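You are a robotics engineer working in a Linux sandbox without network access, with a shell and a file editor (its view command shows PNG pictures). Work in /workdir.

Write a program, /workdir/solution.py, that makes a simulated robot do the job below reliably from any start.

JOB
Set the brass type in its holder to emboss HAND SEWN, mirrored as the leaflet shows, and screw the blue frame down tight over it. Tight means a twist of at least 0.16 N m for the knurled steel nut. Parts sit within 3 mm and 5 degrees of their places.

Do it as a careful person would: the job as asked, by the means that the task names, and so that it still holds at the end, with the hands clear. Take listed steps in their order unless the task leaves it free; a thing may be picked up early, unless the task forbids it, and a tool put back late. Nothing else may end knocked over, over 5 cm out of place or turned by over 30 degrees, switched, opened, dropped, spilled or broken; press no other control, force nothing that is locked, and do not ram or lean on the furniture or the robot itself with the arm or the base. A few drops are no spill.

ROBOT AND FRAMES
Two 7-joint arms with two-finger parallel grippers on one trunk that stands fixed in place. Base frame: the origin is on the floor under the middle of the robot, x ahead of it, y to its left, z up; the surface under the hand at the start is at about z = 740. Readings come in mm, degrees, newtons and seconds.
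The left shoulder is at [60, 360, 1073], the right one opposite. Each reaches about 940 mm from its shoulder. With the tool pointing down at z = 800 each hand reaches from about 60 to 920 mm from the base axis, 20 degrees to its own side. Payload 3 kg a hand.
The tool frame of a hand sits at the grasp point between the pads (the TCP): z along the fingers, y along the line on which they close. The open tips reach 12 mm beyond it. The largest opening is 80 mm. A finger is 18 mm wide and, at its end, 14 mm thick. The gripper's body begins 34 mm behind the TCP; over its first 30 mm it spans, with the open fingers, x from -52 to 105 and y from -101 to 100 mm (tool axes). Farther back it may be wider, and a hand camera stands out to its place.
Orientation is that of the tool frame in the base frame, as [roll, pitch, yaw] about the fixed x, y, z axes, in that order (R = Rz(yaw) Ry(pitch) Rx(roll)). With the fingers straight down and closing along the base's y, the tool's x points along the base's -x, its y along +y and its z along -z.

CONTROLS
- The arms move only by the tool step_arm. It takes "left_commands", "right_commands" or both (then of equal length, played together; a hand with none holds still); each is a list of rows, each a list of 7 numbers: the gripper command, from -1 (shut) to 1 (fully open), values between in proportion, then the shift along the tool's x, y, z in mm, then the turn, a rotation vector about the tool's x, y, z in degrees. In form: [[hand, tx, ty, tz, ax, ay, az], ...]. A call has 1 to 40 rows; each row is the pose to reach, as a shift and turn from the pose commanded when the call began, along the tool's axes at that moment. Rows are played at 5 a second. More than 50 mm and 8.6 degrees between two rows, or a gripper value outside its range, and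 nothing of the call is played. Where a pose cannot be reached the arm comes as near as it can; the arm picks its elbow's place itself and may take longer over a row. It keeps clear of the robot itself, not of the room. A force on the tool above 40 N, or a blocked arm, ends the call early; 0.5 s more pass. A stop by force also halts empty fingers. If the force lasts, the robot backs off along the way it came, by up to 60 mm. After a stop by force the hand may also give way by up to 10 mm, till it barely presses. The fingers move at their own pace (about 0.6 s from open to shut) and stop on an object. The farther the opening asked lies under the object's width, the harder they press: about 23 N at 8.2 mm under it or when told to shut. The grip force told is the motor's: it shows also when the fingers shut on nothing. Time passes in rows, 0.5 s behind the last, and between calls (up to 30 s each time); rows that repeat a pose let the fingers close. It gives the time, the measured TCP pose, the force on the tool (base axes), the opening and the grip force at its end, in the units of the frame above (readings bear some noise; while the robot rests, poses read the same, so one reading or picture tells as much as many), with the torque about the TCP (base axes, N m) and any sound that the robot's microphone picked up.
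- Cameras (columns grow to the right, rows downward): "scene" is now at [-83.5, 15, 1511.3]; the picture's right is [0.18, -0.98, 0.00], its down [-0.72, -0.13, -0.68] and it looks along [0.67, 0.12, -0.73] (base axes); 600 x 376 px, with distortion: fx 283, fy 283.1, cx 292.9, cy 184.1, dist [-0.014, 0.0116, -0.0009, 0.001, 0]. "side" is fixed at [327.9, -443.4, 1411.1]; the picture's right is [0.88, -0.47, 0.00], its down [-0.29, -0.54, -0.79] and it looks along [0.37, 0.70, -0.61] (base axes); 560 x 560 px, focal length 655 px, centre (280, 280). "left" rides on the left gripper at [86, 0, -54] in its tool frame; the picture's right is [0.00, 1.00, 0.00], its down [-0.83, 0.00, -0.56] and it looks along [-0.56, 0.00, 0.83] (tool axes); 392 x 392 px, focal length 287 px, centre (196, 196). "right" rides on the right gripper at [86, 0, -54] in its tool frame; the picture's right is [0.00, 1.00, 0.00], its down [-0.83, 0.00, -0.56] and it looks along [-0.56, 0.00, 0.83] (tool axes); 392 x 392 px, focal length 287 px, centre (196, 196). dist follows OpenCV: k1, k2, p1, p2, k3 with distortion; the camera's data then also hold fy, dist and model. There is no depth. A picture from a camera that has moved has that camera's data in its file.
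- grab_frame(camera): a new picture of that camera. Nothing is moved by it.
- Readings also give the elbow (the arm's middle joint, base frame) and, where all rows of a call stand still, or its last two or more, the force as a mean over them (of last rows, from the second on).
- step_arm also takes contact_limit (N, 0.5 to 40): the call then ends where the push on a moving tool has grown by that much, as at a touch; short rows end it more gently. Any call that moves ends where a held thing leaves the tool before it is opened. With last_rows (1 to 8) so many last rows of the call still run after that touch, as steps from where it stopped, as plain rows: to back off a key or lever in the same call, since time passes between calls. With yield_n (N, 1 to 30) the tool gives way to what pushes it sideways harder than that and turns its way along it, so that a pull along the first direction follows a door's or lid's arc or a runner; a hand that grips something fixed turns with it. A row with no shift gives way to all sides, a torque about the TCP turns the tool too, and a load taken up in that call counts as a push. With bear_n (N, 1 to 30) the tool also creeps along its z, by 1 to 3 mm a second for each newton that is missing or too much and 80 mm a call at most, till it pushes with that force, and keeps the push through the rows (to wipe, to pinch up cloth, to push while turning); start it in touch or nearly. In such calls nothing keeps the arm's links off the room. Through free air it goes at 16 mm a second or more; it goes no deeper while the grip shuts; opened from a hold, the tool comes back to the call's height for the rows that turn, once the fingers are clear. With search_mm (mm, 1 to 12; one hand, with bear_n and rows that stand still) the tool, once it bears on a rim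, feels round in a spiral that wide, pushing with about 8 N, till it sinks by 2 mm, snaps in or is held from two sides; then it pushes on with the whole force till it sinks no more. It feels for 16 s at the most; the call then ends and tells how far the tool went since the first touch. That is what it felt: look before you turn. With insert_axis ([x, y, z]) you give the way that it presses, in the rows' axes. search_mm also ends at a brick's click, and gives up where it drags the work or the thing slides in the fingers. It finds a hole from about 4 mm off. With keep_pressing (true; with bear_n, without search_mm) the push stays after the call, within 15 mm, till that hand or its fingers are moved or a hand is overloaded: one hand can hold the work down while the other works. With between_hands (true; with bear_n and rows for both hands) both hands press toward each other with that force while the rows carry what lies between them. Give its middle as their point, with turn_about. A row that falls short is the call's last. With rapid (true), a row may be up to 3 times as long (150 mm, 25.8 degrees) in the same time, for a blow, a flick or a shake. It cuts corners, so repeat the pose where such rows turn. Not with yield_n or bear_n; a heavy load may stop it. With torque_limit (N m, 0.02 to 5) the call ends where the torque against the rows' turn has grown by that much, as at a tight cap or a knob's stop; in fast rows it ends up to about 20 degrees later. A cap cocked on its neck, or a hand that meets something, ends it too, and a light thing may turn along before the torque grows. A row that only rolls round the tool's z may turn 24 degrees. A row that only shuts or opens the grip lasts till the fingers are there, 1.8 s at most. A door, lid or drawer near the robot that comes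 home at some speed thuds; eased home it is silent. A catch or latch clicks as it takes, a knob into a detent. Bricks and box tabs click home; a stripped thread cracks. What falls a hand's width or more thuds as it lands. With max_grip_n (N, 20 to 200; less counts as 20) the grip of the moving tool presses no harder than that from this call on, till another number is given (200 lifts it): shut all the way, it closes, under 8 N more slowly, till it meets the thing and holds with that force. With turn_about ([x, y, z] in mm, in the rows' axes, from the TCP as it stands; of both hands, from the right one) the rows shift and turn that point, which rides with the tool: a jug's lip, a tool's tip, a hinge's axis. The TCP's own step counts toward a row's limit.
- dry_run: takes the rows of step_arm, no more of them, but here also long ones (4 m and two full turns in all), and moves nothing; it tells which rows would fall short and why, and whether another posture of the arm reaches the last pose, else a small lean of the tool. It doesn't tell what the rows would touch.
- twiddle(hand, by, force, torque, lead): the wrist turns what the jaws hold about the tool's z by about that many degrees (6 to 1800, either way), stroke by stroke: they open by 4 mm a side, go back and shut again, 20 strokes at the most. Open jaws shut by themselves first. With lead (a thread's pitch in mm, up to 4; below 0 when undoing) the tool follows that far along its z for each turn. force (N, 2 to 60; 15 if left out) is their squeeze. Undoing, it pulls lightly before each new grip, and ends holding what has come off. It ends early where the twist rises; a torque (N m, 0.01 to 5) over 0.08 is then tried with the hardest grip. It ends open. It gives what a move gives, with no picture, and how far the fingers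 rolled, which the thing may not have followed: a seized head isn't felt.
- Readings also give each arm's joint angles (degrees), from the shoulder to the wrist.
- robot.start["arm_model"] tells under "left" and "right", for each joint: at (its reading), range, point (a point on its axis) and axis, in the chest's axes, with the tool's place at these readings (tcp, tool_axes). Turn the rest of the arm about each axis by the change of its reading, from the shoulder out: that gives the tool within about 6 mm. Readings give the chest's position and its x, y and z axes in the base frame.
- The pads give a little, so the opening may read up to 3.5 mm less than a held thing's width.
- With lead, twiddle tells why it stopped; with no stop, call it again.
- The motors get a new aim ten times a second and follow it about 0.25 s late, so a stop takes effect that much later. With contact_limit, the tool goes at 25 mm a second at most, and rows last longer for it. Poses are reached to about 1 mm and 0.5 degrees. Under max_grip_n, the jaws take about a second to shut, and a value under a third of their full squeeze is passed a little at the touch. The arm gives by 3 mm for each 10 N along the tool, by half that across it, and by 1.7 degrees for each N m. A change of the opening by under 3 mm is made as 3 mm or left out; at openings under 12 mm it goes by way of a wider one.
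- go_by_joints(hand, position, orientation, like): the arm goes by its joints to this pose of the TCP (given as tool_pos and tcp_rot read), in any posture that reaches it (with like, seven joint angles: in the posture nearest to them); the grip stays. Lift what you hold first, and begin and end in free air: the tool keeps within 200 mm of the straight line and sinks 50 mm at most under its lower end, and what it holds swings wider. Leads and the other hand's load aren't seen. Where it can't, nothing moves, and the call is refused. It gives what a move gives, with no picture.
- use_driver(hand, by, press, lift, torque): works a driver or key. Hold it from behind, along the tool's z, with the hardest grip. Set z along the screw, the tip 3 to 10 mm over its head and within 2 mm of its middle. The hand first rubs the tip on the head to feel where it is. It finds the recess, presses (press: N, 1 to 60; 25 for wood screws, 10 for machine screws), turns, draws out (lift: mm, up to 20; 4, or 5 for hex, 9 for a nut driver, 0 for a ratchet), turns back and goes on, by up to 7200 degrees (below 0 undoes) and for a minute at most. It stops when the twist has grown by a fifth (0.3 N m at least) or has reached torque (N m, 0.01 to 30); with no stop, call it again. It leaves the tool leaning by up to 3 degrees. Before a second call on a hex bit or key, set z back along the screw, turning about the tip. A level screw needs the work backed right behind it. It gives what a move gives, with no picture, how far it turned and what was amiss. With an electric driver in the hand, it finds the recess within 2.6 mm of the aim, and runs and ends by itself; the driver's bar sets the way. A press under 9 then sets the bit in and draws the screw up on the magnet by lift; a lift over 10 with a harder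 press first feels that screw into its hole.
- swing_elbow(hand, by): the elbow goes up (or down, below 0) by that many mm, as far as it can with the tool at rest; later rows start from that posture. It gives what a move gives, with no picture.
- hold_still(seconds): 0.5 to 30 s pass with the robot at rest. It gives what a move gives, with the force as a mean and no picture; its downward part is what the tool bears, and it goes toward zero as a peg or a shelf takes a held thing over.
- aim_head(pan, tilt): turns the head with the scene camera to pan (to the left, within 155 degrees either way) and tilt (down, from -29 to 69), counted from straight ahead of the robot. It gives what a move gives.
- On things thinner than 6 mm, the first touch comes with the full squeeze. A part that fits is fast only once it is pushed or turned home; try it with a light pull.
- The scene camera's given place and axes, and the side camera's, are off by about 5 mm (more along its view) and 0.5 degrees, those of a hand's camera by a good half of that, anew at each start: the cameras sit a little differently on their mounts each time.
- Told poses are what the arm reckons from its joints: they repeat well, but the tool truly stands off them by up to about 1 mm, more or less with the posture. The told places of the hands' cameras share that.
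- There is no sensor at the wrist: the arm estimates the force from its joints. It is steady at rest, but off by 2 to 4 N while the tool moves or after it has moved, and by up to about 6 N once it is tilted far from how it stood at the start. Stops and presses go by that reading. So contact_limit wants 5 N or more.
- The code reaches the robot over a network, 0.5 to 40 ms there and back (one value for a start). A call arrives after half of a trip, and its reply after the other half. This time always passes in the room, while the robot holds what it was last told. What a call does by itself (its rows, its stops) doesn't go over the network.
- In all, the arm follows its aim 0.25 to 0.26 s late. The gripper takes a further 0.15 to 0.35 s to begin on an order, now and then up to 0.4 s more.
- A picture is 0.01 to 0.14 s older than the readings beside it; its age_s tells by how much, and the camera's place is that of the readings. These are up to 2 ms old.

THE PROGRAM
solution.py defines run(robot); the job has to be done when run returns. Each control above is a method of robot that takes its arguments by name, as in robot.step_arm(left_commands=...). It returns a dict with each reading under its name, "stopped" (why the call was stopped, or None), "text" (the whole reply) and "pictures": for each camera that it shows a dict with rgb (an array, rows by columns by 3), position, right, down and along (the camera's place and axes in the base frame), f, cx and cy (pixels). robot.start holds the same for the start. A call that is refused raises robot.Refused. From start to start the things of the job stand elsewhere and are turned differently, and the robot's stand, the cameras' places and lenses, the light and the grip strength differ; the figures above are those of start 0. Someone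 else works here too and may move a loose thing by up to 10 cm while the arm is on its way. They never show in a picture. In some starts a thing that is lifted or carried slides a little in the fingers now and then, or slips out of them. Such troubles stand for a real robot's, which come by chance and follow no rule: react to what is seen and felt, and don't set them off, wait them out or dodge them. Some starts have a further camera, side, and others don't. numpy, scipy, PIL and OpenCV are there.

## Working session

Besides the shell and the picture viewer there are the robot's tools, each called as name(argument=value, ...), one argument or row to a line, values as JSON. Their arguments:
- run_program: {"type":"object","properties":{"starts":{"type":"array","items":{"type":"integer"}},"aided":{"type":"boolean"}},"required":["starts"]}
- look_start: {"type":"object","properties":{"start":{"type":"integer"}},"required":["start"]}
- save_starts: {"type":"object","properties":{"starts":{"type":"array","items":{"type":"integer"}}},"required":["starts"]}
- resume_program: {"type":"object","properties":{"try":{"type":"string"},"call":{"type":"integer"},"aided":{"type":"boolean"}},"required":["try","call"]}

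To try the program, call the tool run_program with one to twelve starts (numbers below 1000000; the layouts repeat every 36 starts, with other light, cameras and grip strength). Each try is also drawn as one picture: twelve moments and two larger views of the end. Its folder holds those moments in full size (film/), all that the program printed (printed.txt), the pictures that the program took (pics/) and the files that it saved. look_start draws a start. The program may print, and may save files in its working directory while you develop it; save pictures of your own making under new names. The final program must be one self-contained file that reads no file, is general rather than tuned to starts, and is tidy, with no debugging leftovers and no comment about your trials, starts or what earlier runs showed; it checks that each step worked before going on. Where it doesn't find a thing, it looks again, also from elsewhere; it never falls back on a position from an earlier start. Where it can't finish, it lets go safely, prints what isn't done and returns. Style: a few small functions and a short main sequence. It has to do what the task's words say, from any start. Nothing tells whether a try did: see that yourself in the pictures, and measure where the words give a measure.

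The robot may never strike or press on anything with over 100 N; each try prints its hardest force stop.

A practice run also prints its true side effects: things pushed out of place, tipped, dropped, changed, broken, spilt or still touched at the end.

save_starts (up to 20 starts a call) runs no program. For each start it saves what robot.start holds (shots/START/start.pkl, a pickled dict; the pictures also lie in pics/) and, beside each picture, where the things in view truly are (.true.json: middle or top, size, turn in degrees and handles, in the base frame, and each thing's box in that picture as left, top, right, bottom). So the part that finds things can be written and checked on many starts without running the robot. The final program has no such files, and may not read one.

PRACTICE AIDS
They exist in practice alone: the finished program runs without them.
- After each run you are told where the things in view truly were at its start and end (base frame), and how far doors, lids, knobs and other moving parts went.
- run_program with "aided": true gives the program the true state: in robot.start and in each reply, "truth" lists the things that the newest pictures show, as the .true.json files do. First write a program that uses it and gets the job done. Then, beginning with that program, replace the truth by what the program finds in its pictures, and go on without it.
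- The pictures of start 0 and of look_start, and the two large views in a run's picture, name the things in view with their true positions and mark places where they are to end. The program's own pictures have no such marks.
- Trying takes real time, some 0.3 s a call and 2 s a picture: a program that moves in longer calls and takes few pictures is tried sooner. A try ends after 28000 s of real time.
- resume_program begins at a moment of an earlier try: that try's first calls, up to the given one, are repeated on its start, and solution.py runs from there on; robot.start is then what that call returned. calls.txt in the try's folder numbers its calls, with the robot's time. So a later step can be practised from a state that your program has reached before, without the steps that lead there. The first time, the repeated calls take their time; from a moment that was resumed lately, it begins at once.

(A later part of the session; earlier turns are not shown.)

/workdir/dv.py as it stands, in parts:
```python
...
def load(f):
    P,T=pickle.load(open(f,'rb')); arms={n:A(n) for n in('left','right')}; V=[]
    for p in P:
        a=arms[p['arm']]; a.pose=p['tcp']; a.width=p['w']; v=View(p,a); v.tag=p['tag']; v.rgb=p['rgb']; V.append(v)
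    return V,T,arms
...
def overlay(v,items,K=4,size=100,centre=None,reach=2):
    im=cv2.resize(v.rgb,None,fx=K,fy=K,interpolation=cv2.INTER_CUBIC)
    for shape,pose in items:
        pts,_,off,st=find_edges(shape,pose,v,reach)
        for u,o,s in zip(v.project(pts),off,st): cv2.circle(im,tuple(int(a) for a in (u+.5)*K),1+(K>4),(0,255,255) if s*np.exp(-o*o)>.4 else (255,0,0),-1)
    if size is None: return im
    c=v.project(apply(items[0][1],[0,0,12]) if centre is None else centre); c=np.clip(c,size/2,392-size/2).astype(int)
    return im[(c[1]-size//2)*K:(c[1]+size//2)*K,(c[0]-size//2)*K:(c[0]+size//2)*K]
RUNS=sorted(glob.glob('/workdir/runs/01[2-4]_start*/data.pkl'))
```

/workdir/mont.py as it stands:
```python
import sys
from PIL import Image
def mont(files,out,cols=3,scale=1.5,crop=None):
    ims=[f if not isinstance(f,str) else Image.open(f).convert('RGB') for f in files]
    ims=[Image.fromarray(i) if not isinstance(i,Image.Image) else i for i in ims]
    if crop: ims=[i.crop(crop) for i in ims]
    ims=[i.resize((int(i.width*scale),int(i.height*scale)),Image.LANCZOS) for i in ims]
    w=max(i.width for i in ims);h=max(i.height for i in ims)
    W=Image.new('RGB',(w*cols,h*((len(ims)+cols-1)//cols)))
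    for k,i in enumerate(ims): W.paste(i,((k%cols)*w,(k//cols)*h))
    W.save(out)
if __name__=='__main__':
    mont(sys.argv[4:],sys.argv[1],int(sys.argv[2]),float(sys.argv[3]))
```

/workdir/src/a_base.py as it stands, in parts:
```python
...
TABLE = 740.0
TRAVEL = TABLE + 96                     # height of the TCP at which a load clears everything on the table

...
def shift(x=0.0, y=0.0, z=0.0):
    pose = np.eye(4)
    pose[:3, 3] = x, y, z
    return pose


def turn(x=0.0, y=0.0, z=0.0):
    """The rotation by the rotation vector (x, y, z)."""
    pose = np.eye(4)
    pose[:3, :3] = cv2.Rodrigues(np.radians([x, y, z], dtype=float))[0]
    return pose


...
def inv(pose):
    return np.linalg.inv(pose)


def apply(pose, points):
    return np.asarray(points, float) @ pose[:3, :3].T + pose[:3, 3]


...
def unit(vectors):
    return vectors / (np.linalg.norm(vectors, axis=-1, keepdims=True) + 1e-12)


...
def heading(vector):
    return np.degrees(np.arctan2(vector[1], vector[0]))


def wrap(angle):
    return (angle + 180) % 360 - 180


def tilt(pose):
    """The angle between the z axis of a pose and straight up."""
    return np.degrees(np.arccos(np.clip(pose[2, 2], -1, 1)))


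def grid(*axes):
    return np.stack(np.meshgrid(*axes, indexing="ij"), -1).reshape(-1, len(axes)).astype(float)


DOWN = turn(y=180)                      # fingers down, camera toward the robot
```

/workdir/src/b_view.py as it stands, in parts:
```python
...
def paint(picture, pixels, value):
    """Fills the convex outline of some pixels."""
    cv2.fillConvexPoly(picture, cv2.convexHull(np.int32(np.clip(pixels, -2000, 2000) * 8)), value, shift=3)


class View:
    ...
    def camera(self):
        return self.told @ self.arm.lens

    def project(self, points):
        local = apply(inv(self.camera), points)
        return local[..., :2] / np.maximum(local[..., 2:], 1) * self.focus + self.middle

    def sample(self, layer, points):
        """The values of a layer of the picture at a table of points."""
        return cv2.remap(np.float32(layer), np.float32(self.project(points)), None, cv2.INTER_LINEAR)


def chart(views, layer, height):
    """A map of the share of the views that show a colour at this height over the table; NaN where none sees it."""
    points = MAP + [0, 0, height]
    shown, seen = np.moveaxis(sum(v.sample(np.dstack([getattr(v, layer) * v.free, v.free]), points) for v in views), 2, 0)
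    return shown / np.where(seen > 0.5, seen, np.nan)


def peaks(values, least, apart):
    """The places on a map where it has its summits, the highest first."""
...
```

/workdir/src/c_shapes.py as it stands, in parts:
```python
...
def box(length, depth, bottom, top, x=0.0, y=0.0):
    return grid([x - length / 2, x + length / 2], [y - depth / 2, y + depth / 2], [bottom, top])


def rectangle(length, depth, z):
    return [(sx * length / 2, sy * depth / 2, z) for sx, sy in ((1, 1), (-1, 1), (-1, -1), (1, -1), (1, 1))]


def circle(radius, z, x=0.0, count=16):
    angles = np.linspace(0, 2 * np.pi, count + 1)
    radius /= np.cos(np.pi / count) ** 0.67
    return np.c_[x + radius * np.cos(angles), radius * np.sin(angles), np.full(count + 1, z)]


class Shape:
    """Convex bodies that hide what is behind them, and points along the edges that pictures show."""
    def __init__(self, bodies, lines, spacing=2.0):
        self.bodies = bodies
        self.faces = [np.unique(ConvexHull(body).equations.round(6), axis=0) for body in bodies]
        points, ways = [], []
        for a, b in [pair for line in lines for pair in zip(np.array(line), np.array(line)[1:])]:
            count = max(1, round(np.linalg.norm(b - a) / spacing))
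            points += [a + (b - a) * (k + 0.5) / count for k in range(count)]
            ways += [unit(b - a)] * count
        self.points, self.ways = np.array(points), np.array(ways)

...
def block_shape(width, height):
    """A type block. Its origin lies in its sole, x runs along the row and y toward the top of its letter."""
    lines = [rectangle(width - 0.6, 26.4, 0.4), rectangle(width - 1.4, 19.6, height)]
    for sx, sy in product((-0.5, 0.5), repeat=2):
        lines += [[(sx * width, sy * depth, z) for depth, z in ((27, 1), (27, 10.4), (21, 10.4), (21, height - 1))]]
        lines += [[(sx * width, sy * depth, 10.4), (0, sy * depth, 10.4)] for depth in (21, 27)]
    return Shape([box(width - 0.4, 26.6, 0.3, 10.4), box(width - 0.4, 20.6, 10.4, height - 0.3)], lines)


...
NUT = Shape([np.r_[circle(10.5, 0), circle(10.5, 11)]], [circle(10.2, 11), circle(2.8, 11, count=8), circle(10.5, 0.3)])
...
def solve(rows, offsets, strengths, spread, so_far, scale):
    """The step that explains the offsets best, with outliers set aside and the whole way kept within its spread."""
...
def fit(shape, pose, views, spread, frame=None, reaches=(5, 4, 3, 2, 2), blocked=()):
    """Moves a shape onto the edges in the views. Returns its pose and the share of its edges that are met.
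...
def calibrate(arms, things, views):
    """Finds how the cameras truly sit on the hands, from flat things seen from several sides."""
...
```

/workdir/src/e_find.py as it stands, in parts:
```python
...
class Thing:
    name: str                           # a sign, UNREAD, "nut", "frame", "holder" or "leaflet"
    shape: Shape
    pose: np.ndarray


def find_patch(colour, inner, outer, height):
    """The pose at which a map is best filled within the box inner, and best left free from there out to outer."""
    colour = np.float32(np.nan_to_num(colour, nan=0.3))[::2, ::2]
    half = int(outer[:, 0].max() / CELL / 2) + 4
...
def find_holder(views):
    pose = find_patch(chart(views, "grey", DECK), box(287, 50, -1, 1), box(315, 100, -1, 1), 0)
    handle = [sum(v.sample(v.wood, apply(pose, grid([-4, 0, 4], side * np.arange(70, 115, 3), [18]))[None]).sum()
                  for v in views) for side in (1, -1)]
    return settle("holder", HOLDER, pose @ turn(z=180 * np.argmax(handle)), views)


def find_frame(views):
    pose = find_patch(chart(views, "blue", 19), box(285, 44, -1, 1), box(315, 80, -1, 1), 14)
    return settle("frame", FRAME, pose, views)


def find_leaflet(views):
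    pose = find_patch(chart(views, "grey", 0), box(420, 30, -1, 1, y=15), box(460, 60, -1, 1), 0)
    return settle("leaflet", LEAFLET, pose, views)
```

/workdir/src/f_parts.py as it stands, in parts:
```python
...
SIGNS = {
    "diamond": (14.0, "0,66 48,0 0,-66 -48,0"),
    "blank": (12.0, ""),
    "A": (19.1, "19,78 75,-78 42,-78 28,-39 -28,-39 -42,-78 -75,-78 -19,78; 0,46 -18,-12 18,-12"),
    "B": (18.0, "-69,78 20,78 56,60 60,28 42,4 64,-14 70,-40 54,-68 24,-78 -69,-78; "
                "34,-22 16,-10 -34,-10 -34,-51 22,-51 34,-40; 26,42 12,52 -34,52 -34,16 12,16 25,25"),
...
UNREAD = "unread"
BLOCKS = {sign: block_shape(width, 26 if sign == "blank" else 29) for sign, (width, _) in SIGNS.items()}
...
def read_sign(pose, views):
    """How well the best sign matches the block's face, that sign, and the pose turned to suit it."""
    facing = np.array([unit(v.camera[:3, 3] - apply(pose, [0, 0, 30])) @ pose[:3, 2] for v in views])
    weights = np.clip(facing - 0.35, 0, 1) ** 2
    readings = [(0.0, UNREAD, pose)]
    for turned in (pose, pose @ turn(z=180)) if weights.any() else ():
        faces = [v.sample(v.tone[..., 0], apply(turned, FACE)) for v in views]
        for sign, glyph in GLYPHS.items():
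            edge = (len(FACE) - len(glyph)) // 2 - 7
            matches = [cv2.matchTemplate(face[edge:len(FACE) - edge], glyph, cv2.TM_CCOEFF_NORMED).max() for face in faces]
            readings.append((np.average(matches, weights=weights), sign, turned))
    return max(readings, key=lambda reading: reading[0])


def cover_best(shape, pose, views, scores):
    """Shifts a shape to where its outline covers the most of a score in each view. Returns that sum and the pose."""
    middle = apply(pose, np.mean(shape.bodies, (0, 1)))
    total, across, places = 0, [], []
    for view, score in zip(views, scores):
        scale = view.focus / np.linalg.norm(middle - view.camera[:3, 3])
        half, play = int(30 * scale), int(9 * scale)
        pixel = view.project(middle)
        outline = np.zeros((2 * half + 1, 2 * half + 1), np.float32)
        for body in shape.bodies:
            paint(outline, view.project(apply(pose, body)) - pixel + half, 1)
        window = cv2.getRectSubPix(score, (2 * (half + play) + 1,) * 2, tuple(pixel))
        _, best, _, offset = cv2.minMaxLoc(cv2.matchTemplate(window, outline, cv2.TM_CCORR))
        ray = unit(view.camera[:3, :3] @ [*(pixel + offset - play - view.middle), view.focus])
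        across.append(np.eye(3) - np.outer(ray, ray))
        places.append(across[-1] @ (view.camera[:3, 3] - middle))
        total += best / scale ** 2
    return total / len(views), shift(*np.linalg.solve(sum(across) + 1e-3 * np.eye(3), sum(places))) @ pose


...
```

```bash
cd /workdir && python3 - <<'E'
s=open('src/c_shapes.py').read()
s=s.replace("rectangle(width - 0.6, 26.4, 0.4), rectangle(width - 1.4, 19.6, height)]","rectangle(width - 0.6, 26.4, 0.7), rectangle(width - 1.4, 19.6, height + 0.2)]")
s=s.replace("((27, 1), (27, 10.4), (21, 10.4), (21, height - 1))","((27, 1.5), (27, 10.2), (21, 10.2), (21, height - 1))").replace("[[(sx * width, sy * depth, 10.4), (0, sy * depth, 10.4)]","[[(sx * width, sy * depth, 10.2), (0, sy * depth, 10.2)]")
s=s.replace("Shape([box(width - 0.4, 26.6, 0.3, 10.4), box(width - 0.4, 20.6, 10.4, height - 0.3)], lines)","Shape([box(width - 0.4, 26.6, 0.5, 10.2), box(width - 0.4, 20.6, 10.2, height - 0.3)], lines)")
s=s.replace("""        self.bodies = bodies
""","""        self.bodies, self.corners = bodies, np.concatenate(bodies)
        self.middle = (self.corners.min(0) + self.corners.max(0)) / 2
""")
open('src/c_shapes.py','w').write(s)
s=open('src/e_find.py').read()
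s=s.replace('''    pose: np.ndarray
''','''    pose: np.ndarray

    @property
    def middle(self):
        return apply(self.pose, self.shape.middle)
''',1)
open('src/e_find.py','w').write(s)
s=open('src/f_parts.py').read()
s=s[:s.index('def cover_best')]
s+='''def meet(views, points):
    """Where the lines from the cameras through a point each come closest."""
    rays = [unit(point - view.camera[:3, 3]) for view, point in zip(views, points)]
    across = [1.001 * np.eye(3) - np.outer(ray, ray) for ray in rays]
    return np.linalg.solve(sum(across), sum(a @ point for a, point in zip(across, points)))


def cover_best(shape, pose, views, scores):
    """Shifts a shape to where its outline covers the most of a score in each view. Returns that sum and the pose."""
    middle, total, places = apply(pose, shape.middle), 0, []
    for view, score in zip(views, scores):
        scale = view.focus / apply(inv(view.camera), middle)[2]
        half, play, pixel = int(28 * scale), int(8 * scale), view.project(middle)
        outline = np.zeros((2 * half + 1, 2 * half + 1), np.float32)
        for body in shape.bodies:
            paint(outline, view.project(apply(pose, body)) - pixel + half, 1)
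        window = cv2.getRectSubPix(score, (2 * (half + play) + 1,) * 2, tuple(pixel))
        _, best, _, offset = cv2.minMaxLoc(cv2.matchTemplate(window, outline, cv2.TM_CCORR))
        places.append(middle + view.camera[:3, :2] @ np.subtract(offset, play) / scale)
        total += best / scale ** 2
    return total, shift(*meet(views, places) - middle) @ pose


RESTS = np.array([(0, 0, 1), (0, 0, -1), (1, 0, 0), (-1, 0, 0), (0, 0.985, -0.174), (0, -0.985, -0.174)])


def lay_down(shape, pose):
    """The pose in which a part comes to rest on its nearest side, on the table or on a tray."""
    up = pose[:3, :3] @ RESTS[np.argmax(RESTS @ pose[2, :3])]
    middle = shift(*apply(pose, shape.middle))
    pose = middle @ turn(*unit(np.cross(up, [0, 0, 1])) * np.degrees(np.arccos(min(up[2], 1)))) @ inv(middle) @ pose
    lowest = apply(pose, shape.corners)[:, 2].min() - TABLE - 0.3
    return shift(z=(TRAY if lowest > TRAY / 2 else 0) - lowest) @ pose


def fit_part(name, pose, views):
    """Fits a block or nut, flat on its support unless leaning suits clearly better. Returns its match, name and pose."""
    shape = NUT if name == "nut" else BLOCKS[name]
    pose, met = fit(shape, pose, views, (5, 5, 5, 6, 6, 10), shift(*apply(pose, shape.middle)), (6, 5, 4, 3, 2, 2))
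    flat, met_flat = fit(shape, lay_down(shape, pose), views, (5, 5, 0.15, 0.01, 0.01, 10), reaches=(4, 3, 2, 2))
    return best_of([(met, name, pose), (met_flat + 0.06, name, flat)])


def brass_middle(spot, views):
    """The middle of the brass that all views show near a spot."""
    points = grid(*[np.arange(-24, 25, 3)] * 2, np.arange(2, 46, 3))
    for _ in range(3):
        near = points + [*spot[:2], TABLE]
        brass = np.prod([v.sample(v.brass, near[None])[0] for v in views], 0) * (np.hypot(*points[:, :2].T) < 24)
        if brass.sum() < 60:
            return None
        spot = brass @ near / brass.sum()
    return spot


def find_block(spot, views):
    """The type block near a spot, standing, leaning or lying; None if there is none."""
    middle = brass_middle(spot, views)
    if middle is None:
        return None
    scores = [np.float32(2.0 * v.brass + v.dark - 1) * v.free for v in views]
    attitudes = [(turn(x=0), 180), (turn(x=180), 180)] + [(t, 360) for t in (turn(y=90), turn(x=100), turn(x=25), turn(y=25))]
    poses = [shift(*middle) @ turn(z=yaw) @ attitude @ shift(z=-14) for attitude, span in attitudes for yaw in range(0, span, 18)]
    guesses = [best_of((*cover_best(BLOCKS[s], pose, views, scores), s) for s in ("blank", "E", "A", "W")) for pose in poses]
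    fits = [fit_part(sign, pose, views) for _, pose, sign in ranked(guesses)[:14]]
    fits = [best_of(fit_part(s, pose, views) for s in ("blank", "diamond", "S", "D", "M", "W")) for *_, pose in ranked(fits)[:3]]
    fits += [(met + 0.15, sign, pose) for match, sign, turned in (read_sign(pose, views) for *_, pose in fits)
             if match > 0.7 and tilt(turned) < 50 for met, _, pose in [fit_part(sign, turned, views)]]
    met, sign, pose = best_of(fits)
    match, read, turned = read_sign(pose, views)
    global DBG; DBG=met,match
    if met < 0.5:
        return None
    if match > 0.7 and tilt(pose) < 50:
        return Thing(read, BLOCKS[read], turned)
    return Thing("blank" if sign == "blank" and tilt(pose) < 50 else UNREAD, BLOCKS[sign], pose)


def nut_marks(view, points):
    """How much darker each point is than a ring of steel round it."""
    steel = np.where(cv2.dilate(np.uint8(view.grey), np.ones((3, 3))) * view.free > 0, view.light, 0)
    ring = np.min([view.sample(steel, points + offset) for offset in circle(6, 0, count=8)[1:]], 0)
    return ring - view.sample(np.where(view.free > 0, view.light, 9), points)


def find_nut(spot, views):
    """The nut near a spot, flat or leaning; None if there is none."""
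    points = grid(*[np.arange(-22, 22.1, 0.5)] * 2, [15]).reshape(89, 89, 3) + [*spot[:2], TABLE]
    marks = [cv2.GaussianBlur(np.maximum(nut_marks(v, points), 0), (0, 0), 2) for v in views]
    holes = [points[np.unravel_index(mark.argmax(), mark.shape)] for mark in marks]
    hole = meet(views, holes)
    attitudes = [turn()] + [turn(z=yaw) @ turn(x=35) for yaw in range(0, 360, 30)]
    met, _, pose = best_of(fit_part("nut", shift(*hole) @ attitude @ shift(z=-11), views) for attitude in attitudes)
    global DBG; DBG=met,[m.max() for m in marks]
    return Thing("nut", NUT, pose) if met > 0.4 else None


def find_spots(views):
    """Places at which the views show brass, and places at which they show something like a nut."""
    brass = cv2.GaussianBlur(np.nan_to_num(chart(views, "brass", 16)), (0, 0), 7 / CELL)
    steel = np.max([nut_marks(view, MAP + [0, 0, 13]) for view in views], 0)
    return [(s,brass[int((s[0]-150)/CELL),int((s[1]+600)/CELL)]) for s in peaks(brass, 0.25, 28)], [(s,steel[int((s[0]-150)/CELL),int((s[1]+600)/CELL)]) for s in peaks(steel, 0.1, 20)]
'''
s=s.replace("return max(readings, key=lambda reading: reading[0])","return best_of(readings)")
open('src/f_parts.py','w').write(s)
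s=open('src/a_base.py').read()
s=s.replace("TRAVEL =","TRAY = 8.0                              # height of the trays over the table\nTRAVEL =")
s=s.replace('''DOWN = turn''','''def ranked(scored):
    """Tuples that begin with a score, the highest first."""
    return sorted(scored, key=lambda item: -item[0])


def best_of(scored):
    return ranked(scored)[0]


DOWN = turn''')
open('src/a_base.py','w').write(s)
E
cat > t4.py <<'E'
import dv
from dv import *
from multiprocessing import Pool
cv2.setNumThreads(1)
def job(f):
    V,T,arms=load(f); S=[v for v in V if v.tag=='survey']; out=[]
    h,fr,lf=find_holder(S),find_frame(S),find_leaflet(S); calibrate(list(arms.values()),[h,fr],V)
    B,N=find_spots(S); txt=f[-16:-9]
    for sp,key in((B,'block'),(N,'nut')):
        tr=[t for t in T if key in t['name']]; C=np.array([t['centre'][:2] for t in tr])
        d=np.array([np.linalg.norm(C-s[:2],axis=1) for s,_ in sp]); val=np.array([v for _,v in sp])
        txt+=f'\n  {key} maxdist {d.min(0).max():.0f} minval {val[d.argmin(0)].min():.2f} false: '
        for (s,v),dd in zip(sp,d.min(1)):
            l=apply(inv(lf.pose),s)
            if dd>15 and not(l[1]>0 and abs(l[0])<330) and not any(abs(apply(inv(x.pose),s)[:2]).__lt__([150,30]).all() for x in(h,fr)): txt+=f'({s[0]-h.pose[0,3]:.0f},{s[1]-h.pose[1,3]:.0f}:{v:.2f}) '
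    for t in T:
        if 'block' not in t['name'] and 'nut' not in t['name']: continue
        vs=[v for v in V if v.tag!='survey' and v.tag[0]==t['name'] and list(v.tag[1])==t['centre']]
        if not vs: continue
        t0=time.time(); r=(find_nut if 'nut' in t['name'] else find_block)(np.array(t['centre'])+[5,-4,0],vs); t0=time.time()-t0
        out.append((f[-16:-9],t,r and (r.name,r.pose),dv.DBG,t0,[overlay(v,[(r.shape,r.pose)],3,90) for v in vs] if r else []))
    return out,txt
if __name__=='__main__':
    RR=Pool(2).map(job,RUNS); R=sum([r[0] for r in RR],[]); ims=[]
    for r in RR: print(r[1])
    for f,t,r,dbg,t0,im in R:
        n=t['name'].split(); n=n[1].upper() if n[0]=='letter' else 'nut' if n[-1]=='nut' else n[0]
        if r is None: print('NONE',f,t,dbg); continue
        s,p=r
        e=apply(p,[0,0,{'blank':13,'nut':5.5}.get(n,16)])-t['centre']; dy=wrap(heading(p[:,0])-t['yaw'])
        if n in('N','H','diamond','blank'): dy=wrap(2*dy)/2
        if n=='nut': dy=0
        bad=abs(e).max()>2.5 or abs(tilt(p)-t['tilt'])>4 or (t['tilt']<50 and (abs(dy)>3 or s!=n))
        if bad or t['tilt']>1 or dbg[0]<.7 or n=='nut': print('BAD' if bad else '   ',f,n,t['tilt'],'|',s,np.hstack(dbg),e,round(tilt(p)),round(dy,1),round(t0,1))
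        if bad: ims+=im
    print(len(R))
    if ims: mont(ims[:36],'v/a.png',6,1)
E
export OMP_NUM_THREADS=1 OPENBLAS_NUM_THREADS=1; time python3 t4.py
```

```text
start37
  block maxdist 10 minval 0.42 false: (-48,-586:0.93) (9,-464:0.80) (72,-526:0.60) (299,526:0.39) (107,-539:0.28) 
  nut maxdist 3 minval 1.62 false: (-46,-469:1.58) (12,-586:1.28) 
start40
  block maxdist 8 minval 0.71 false: (-58,-589:0.83) (-1,-462:0.82) (62,-522:0.63) (289,528:0.53) (84,-539:0.49) 
  nut maxdist 1 minval 1.70 false: (-53,-467:1.73) (-98,631:0.21) (-118,628:0.15) (-8,698:0.15) (-66,636:0.12) (2,628:0.12) (79,661:0.11) (47,631:0.10) 
start41
  block maxdist 7 minval 0.65 false: (10,-466:0.84) 
  nut maxdist 3 minval 1.52 false: (-40,-474:1.98) (635,266:0.25) (-253,616:0.25) (17,671:0.12) (577,259:0.12) 
start42
  block maxdist 10 minval 0.61 false: (-63,-599:0.91) (-3,-476:0.82) (59,-536:0.63) (284,509:0.41) (87,-546:0.25) 
  nut maxdist 3 minval 1.22 false: (-53,-479:1.41) (-3,-599:1.36) (-76,-476:0.43) 
start45
  block maxdist 8 minval 0.58 false: (-62,-596:0.92) (-2,-476:0.82) (58,-536:0.64) (283,507:0.42) (81,-771:0.38) (93,-546:0.29) 
  nut maxdist 2 minval 1.21 false: (-59,-478:1.81) (-2,-598:0.97) (178,-76:0.11) (186,-206:0.11) 
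start56
  block maxdist 6 minval 0.69 false: (20,-471:0.81) (-40,-599:0.70) (83,-531:0.56) (105,-549:0.44) 
  nut maxdist 3 minval 1.34 false: (-32,-476:2.38) 
start58
  block maxdist 11 minval 0.44 false: (25,-466:0.81) (578,556:0.50) 
  nut maxdist 2 minval 0.57 false: (-25,-474:0.67) (-235,611:0.16) 
start66
  block maxdist 6 minval 0.54 false: (25,-468:0.83) 
  nut maxdist 1 minval 1.58 false: (-25,-476:1.68) (-235,609:0.25) (-35,-458:0.25) (117,652:0.16) 
start69
  block maxdist 7 minval 0.66 false: (147,-515:0.91) (204,-395:0.82) (267,-455:0.66) (494,592:0.52) (287,-688:0.32) (512,560:0.31) (184,-640:0.28) (299,-465:0.25) 
  nut maxdist 3 minval 1.78 false: (147,-395:2.04) (204,-515:1.34) (402,-55:0.14) (397,77:0.13) (772,-178:0.11) 
    start37 nut 0 | nut [0.61 1.41 1.56] [1.1  0.61 0.79] 0 0 0.2
BAD start37 nut 0 | nut [0.53 1.61 1.79] [0.83 1.69 2.49] 23 0 0.2
    start40 S 90 | unread [0.77 0.  ] [-0.53  0.54  0.11] 90 157.2 1.5
BAD start40 D 90 | unread [0.71 0.  ] [ 0.3  -0.53  0.49] 86 -156.6 1.5
BAD start40 nut 0 | nut [0.57 1.49 1.86] [ 0.41 -1.    1.42] 7 0 0.2
BAD start40 nut 0 | nut [0.57 1.41 1.95] [ 1.03 -1.04  1.28] 7 0 0.2
    start41 N 90 | unread [0.69 0.34] [0.25 1.75 0.1 ] 90 20.2 1.6
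    start41 diamond 90 | unread [0.82 0.  ] [-0.59  1.27  0.14] 90 -78.1 1.4
BAD start41 nut 0 | nut [0.59 1.22 1.68] [-0.41  1.15  0.41] 7 0 0.2
BAD start41 nut 0 | nut [0.6  1.78 1.42] [0.58 0.25 0.92] 6 0 0.2
    start42 D 100 | unread [0.75 0.  ] [-0.94 -0.34  0.75] 101 179.8 1.5
BAD start42 nut 0 | nut [0.61 1.55 2.04] [ 0.07 -0.43 -0.29] 8 0 0.2
BAD start42 nut 0 | nut [0.53 1.58 1.4 ] [-0.69 -0.58  0.2 ] 7 0 0.2
    start45 N 21 | N [0.88 0.96] [0.99 0.15 1.01] 21 -0.3 1.6
    start45 nut 0 | nut [0.71 1.88 0.55] [1.1  0.09 0.74] 0 0 0.2
    start45 nut 0 | nut [0.63 1.77 1.63] [ 1.23 -0.2   0.8 ] 0 0 0.2
    start56 S 100 | unread [0.72 0.  ] [ 1.54 -0.73  0.71] 100 0.4 1.6
BAD start56 nut 0 | nut [0.54 1.63 1.78] [ 2.28 -1.05  0.51] 8 0 0.2
BAD start56 nut 0 | nut [0.52 1.42 1.86] [ 1.84 -0.07  0.22] 7 0 0.2
    start58 W 21 | W [1.   0.93] [-0.08  0.32  0.6 ] 21 -0.1 1.6
    start58 E 29 | E [0.82 0.84] [-0.16 -0.77  1.26] 29 1.0 1.6
BAD start58 nut 0 | nut [0.54 1.52 1.73] [ 0.56 -1.36  1.36] 10 0 0.2
BAD start58 nut 0 | nut [0.54 1.37 1.46] [ 0.62 -0.14  1.9 ] 23 0 0.2
    start66 blank 22 | blank [0.66 0.49] [ 0.68 -0.28  0.72] 22 1.3 1.6
    start66 nut 0 | nut [0.58 2.2  1.84] [0.66 0.   0.82] 0 0 0.2
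BAD start66 nut 0 | nut [0.55 1.56 1.68] [ 0.31 -0.74  1.23] 8 0 0.2
    start69 nut 0 | nut [0.66 1.38 1.75] [0.33 0.86 0.76] 0 0 0.2
BAD start69 nut 0 | nut [0.64 2.36 1.72] [-0.08  1.75  0.85] 5 0 0.2
135
real	2m14.483s
user	3m53.701s
sys	0m3.064s
```

View /workdir/v/a.png

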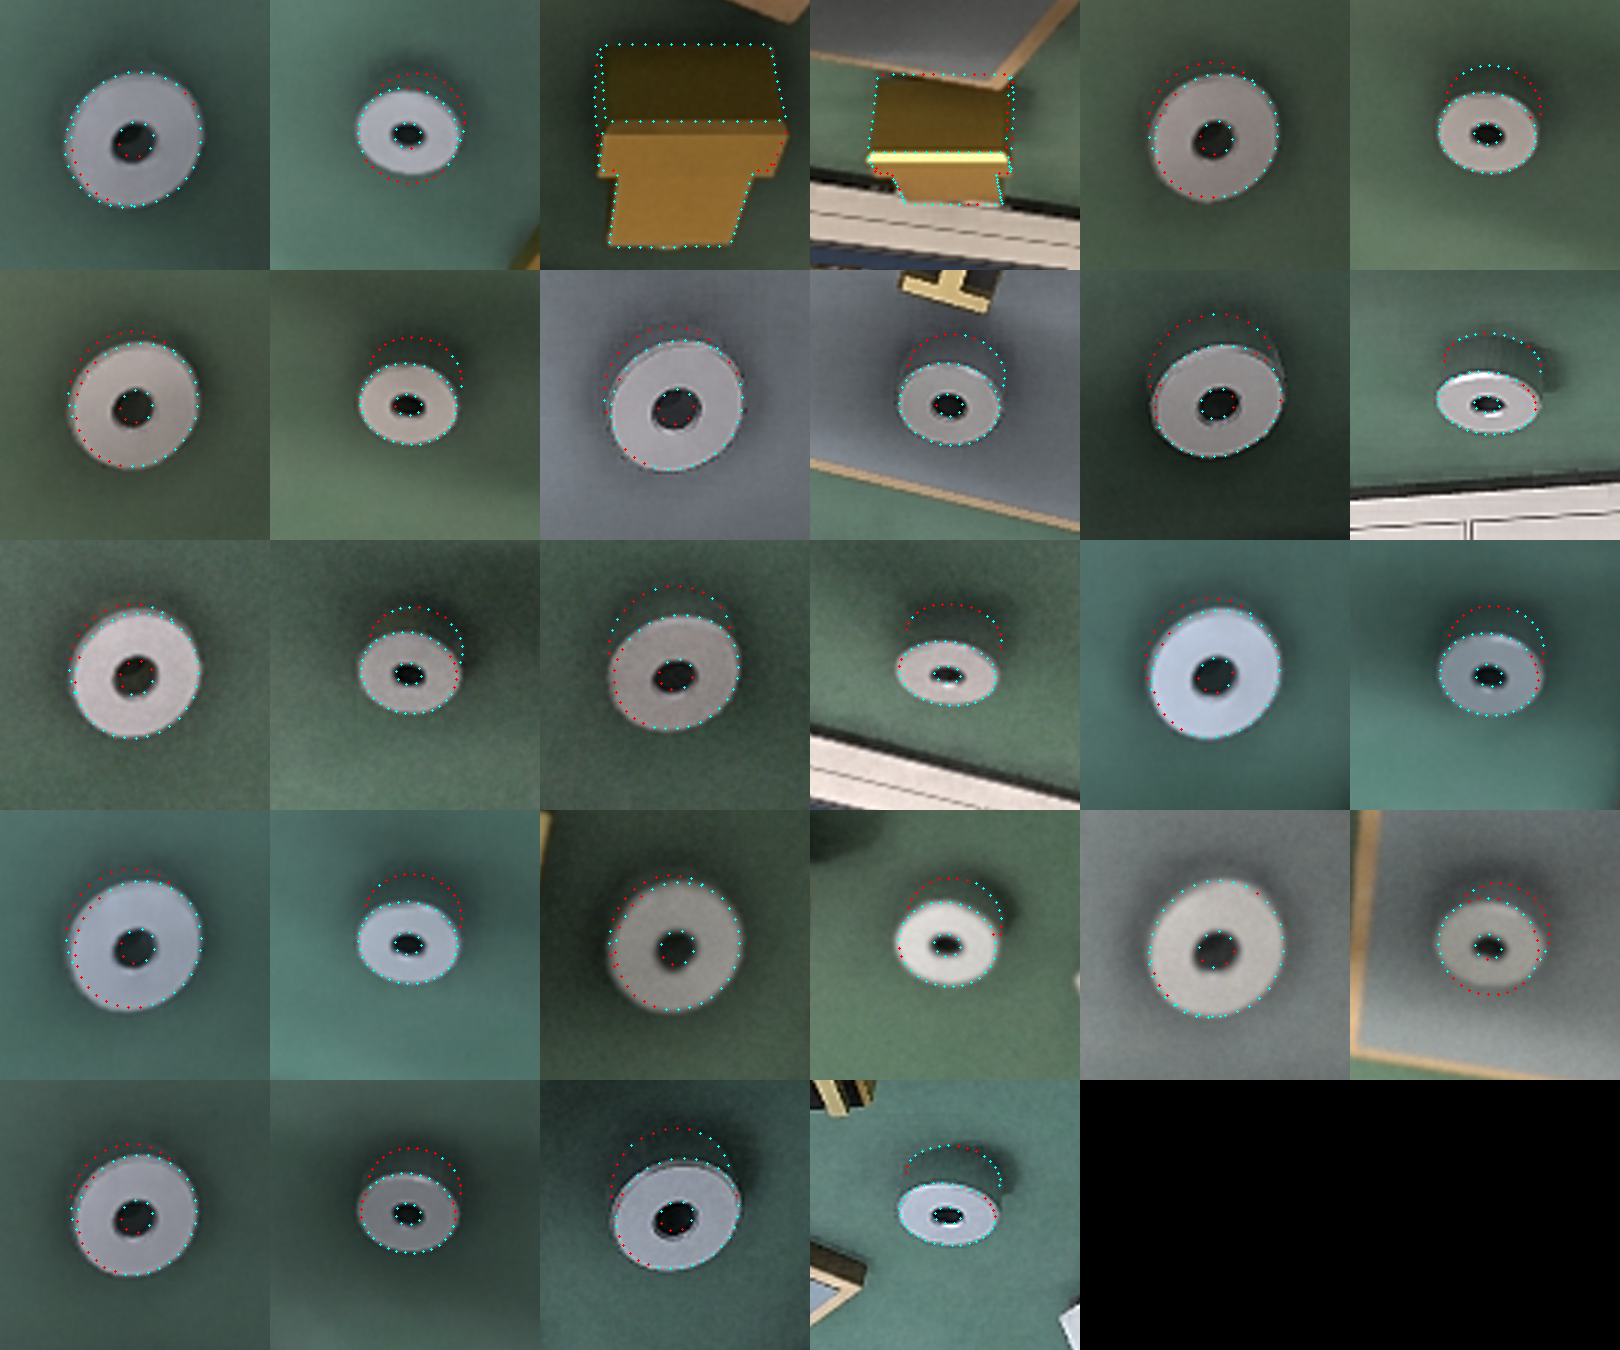

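```bash
cd /workdir && cat > t5.py <<'E'
from dv import *
cv2.setNumThreads(1)
data=[]
for f in RUNS:
    V,T,arms=load(f); S=[v for v in V if v.tag=='survey']
    h,fr=find_holder(S),find_frame(S); calibrate(list(arms.values()),[h,fr],V)
    for t in T:
        if 'nut' not in t['name']: continue
        vs=[v for v in V if v.tag!='survey' and v.tag[0]==t['name'] and list(v.tag[1])==t['centre']]
        if vs: data.append((vs,shift(*t['centre'][:2],t['foot_top_z'][0])))
for R in (10.2,10.4,10.6,10.8,11):
  for r in (2.8,3.0,3.2,3.4):
    sh=Shape([np.r_[circle(10.5, 0), circle(10.5, 11)]],[circle(R,11,count=24),circle(r,11,count=10)])
    o=[fit(sh,p,vs,(5,5,3,.01,.01,5)) for vs,p in data]
    print(R,r,np.round([np.mean([m for _,m in o]),np.mean([p[2,3]-q[1][2,3] for (p,_),q in zip(o,data)])],3),end=' | ')
  print()
E
export OMP_NUM_THREADS=1 OPENBLAS_NUM_THREADS=1; time python3 t5.py
```

```text
10.2 2.8 [0.53 0.73] | 10.2 3.0 [0.54 0.63] | 10.2 3.2 [0.56 0.59] | 10.2 3.4 [0.56 0.69] | 
10.4 2.8 [0.59 0.41] | 10.4 3.0 [0.61 0.3 ] | 10.4 3.2 [0.62 0.24] | 10.4 3.4 [0.61 0.29] | 
10.6 2.8 [0.66 0.07] | 10.6 3.0 [0.68 0.01] | 10.6 3.2 [ 0.7  -0.04] | 10.6 3.4 [ 0.68 -0.06] | 
10.8 2.8 [ 0.71 -0.2 ] | 10.8 3.0 [ 0.75 -0.23] | 10.8 3.2 [ 0.76 -0.28] | 10.8 3.4 [ 0.75 -0.36] | 
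11 2.8 [ 0.73 -0.46] | 11 3.0 [ 0.76 -0.48] | 11 3.2 [ 0.78 -0.56] | 11 3.4 [ 0.77 -0.62] | 
real	0m24.944s
user	0m23.774s
sys	0m0.547s
```

```bash
cd /workdir && sed -i 's/^NUT = .*/NUT = Shape([np.r_[circle(10.6, 0), circle(10.6, 11)]], [circle(10.9, 11, count=24), circle(3.2, 11, count=10)])/' src/c_shapes.py && cat > t6.py <<'E'
from dv import *
HAND=[grid([-32,32],[-101,101],[-37,-103]),grid([-53,-32],[-25,25],[-48,-103]),grid([68,105],[-20,20],[-46,-80])]
ims=[]
for s in range(36):
    st=pickle.load(open(f'shots/{s}/start.pkl','rb'))
    for cam in ('side','scene'):
        if cam not in st['pictures'] or (cam=='scene' and s not in(2,14)): continue
        p=st['pictures'][cam]
        for arm in('right','left'):
            T=shift(*st[arm+'_tool_pos']); T[:3,:3]=Rotation.from_euler('xyz',st[arm+'_tcp_rot'],degrees=True).as_matrix()
            C=shift(*p['position']); C[:3,:3]=np.c_[p['right'],p['down'],p['along']]
            def pr(X): q=apply(inv(C),apply(T,X)); return q[...,:2]/q[...,2:]*p['f']+[p['cx'],p['cy']]
            c=pr(np.array([20,0,-60.])); r=int(150*p['f']/np.linalg.norm(T[:3,3]-C[:3,3]))
            if not(r*.6<c[0]<p['rgb'].shape[1]-r*.6 and r*.4<c[1]<p['rgb'].shape[0]-r*.6) or len(ims)>=8: continue
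            K=230/r; M=np.array([[K,0,230-K*c[0]],[0,K,230-K*c[1]]]); im=cv2.warpAffine(p['rgb'],M,(460,460),flags=cv2.INTER_CUBIC)
            for B in HAND:
                u=(pr(B)-c)*K+230
                for i in range(8):
                    for j in(1,2,4):
                        if not i&j: cv2.line(im,tuple(map(int,u[i])),tuple(map(int,u[i|j])),(255,0,0),1)
            ims.append(im)
mont(ims,'v/a.png',4,1)
E
python3 t6.py
```

```text
(no output)
```

View /workdir/v/a.png

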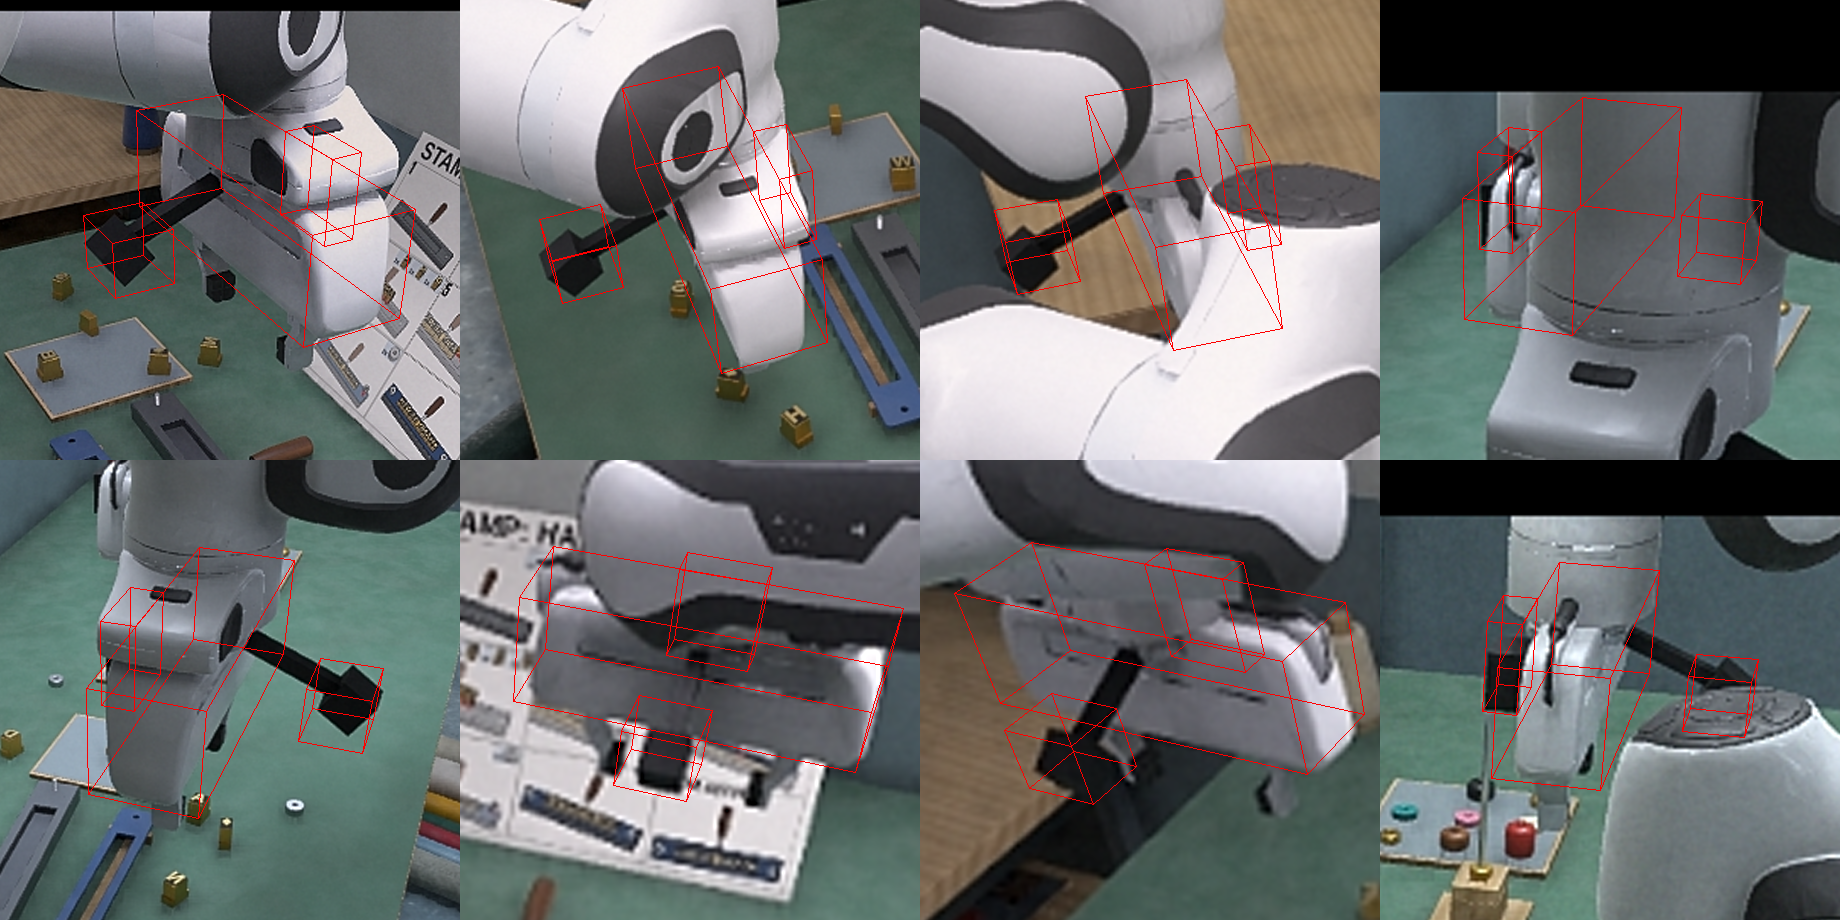

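```bash
cd /workdir
ls runs/007_start0 runs/009_start0; cut -c1-420 runs/007_start0/printed.txt | head -30; echo; cut -c1-250 runs/009_start0/printed.txt | tail -22; python3 - <<'E'
import json,glob,numpy as np
o=[]
for s in range(36):
    d=json.load(open(glob.glob(f'/workdir/shots/{s}/pics/*scene.true.json')[0])); d=d if isinstance(d,list) else d.get('things',d)
    h=[t for t in d if t['name']=='type holder'][0]; f=[t for t in d if 'blue' in t['name']][0]
    a=np.radians(h['yaw']); ey=np.array([-np.sin(a),np.cos(a)]); c=np.array(h['centre'][:2])-47.5*ey
    o.append((s,round(abs((np.array(f['centre'][:2])-c)@ey)-47),int(f['yaw']-h['yaw'])))
print(sorted(o,key=lambda r:r[1]))
E
```

```text
runs/007_start0:
calls.txt
film
film.png
log.txt
pics
pics.pkl
printed.txt
solution.py

runs/009_start0:
calls.txt
film
film.png
log.txt
pics
pics.pkl
printed.txt
solution.py

[(12, 22, 0), (1, 24, 0), (19, 24, 1), (8, 27, -2), (22, 29, -1), (35, 30, -1), (30, 32, -2), (31, 32, 0), (16, 34, 1), (18, 35, 2), (24, 35, -6), (32, 36, -2), (3, 37, -5), (26, 38, -1), (14, 39, 7), (25, 43, -4), (5, 44, 0), (9, 45, -3), (27, 45, 2), (33, 45, -179), (23, 47, 1), (2, 50, -4), (4, 50, -2), (0, 52, 4), (10, 52, 4), (15, 53, -5), (6, 55, 8), (7, 55, 5), (21, 55, -17), (13, 57, 6), (34, 59, 4), (11, 66, 4), (28, 74, -4), (20, 79, 1), (17, 88, 5), (29, 133, -181)]
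```

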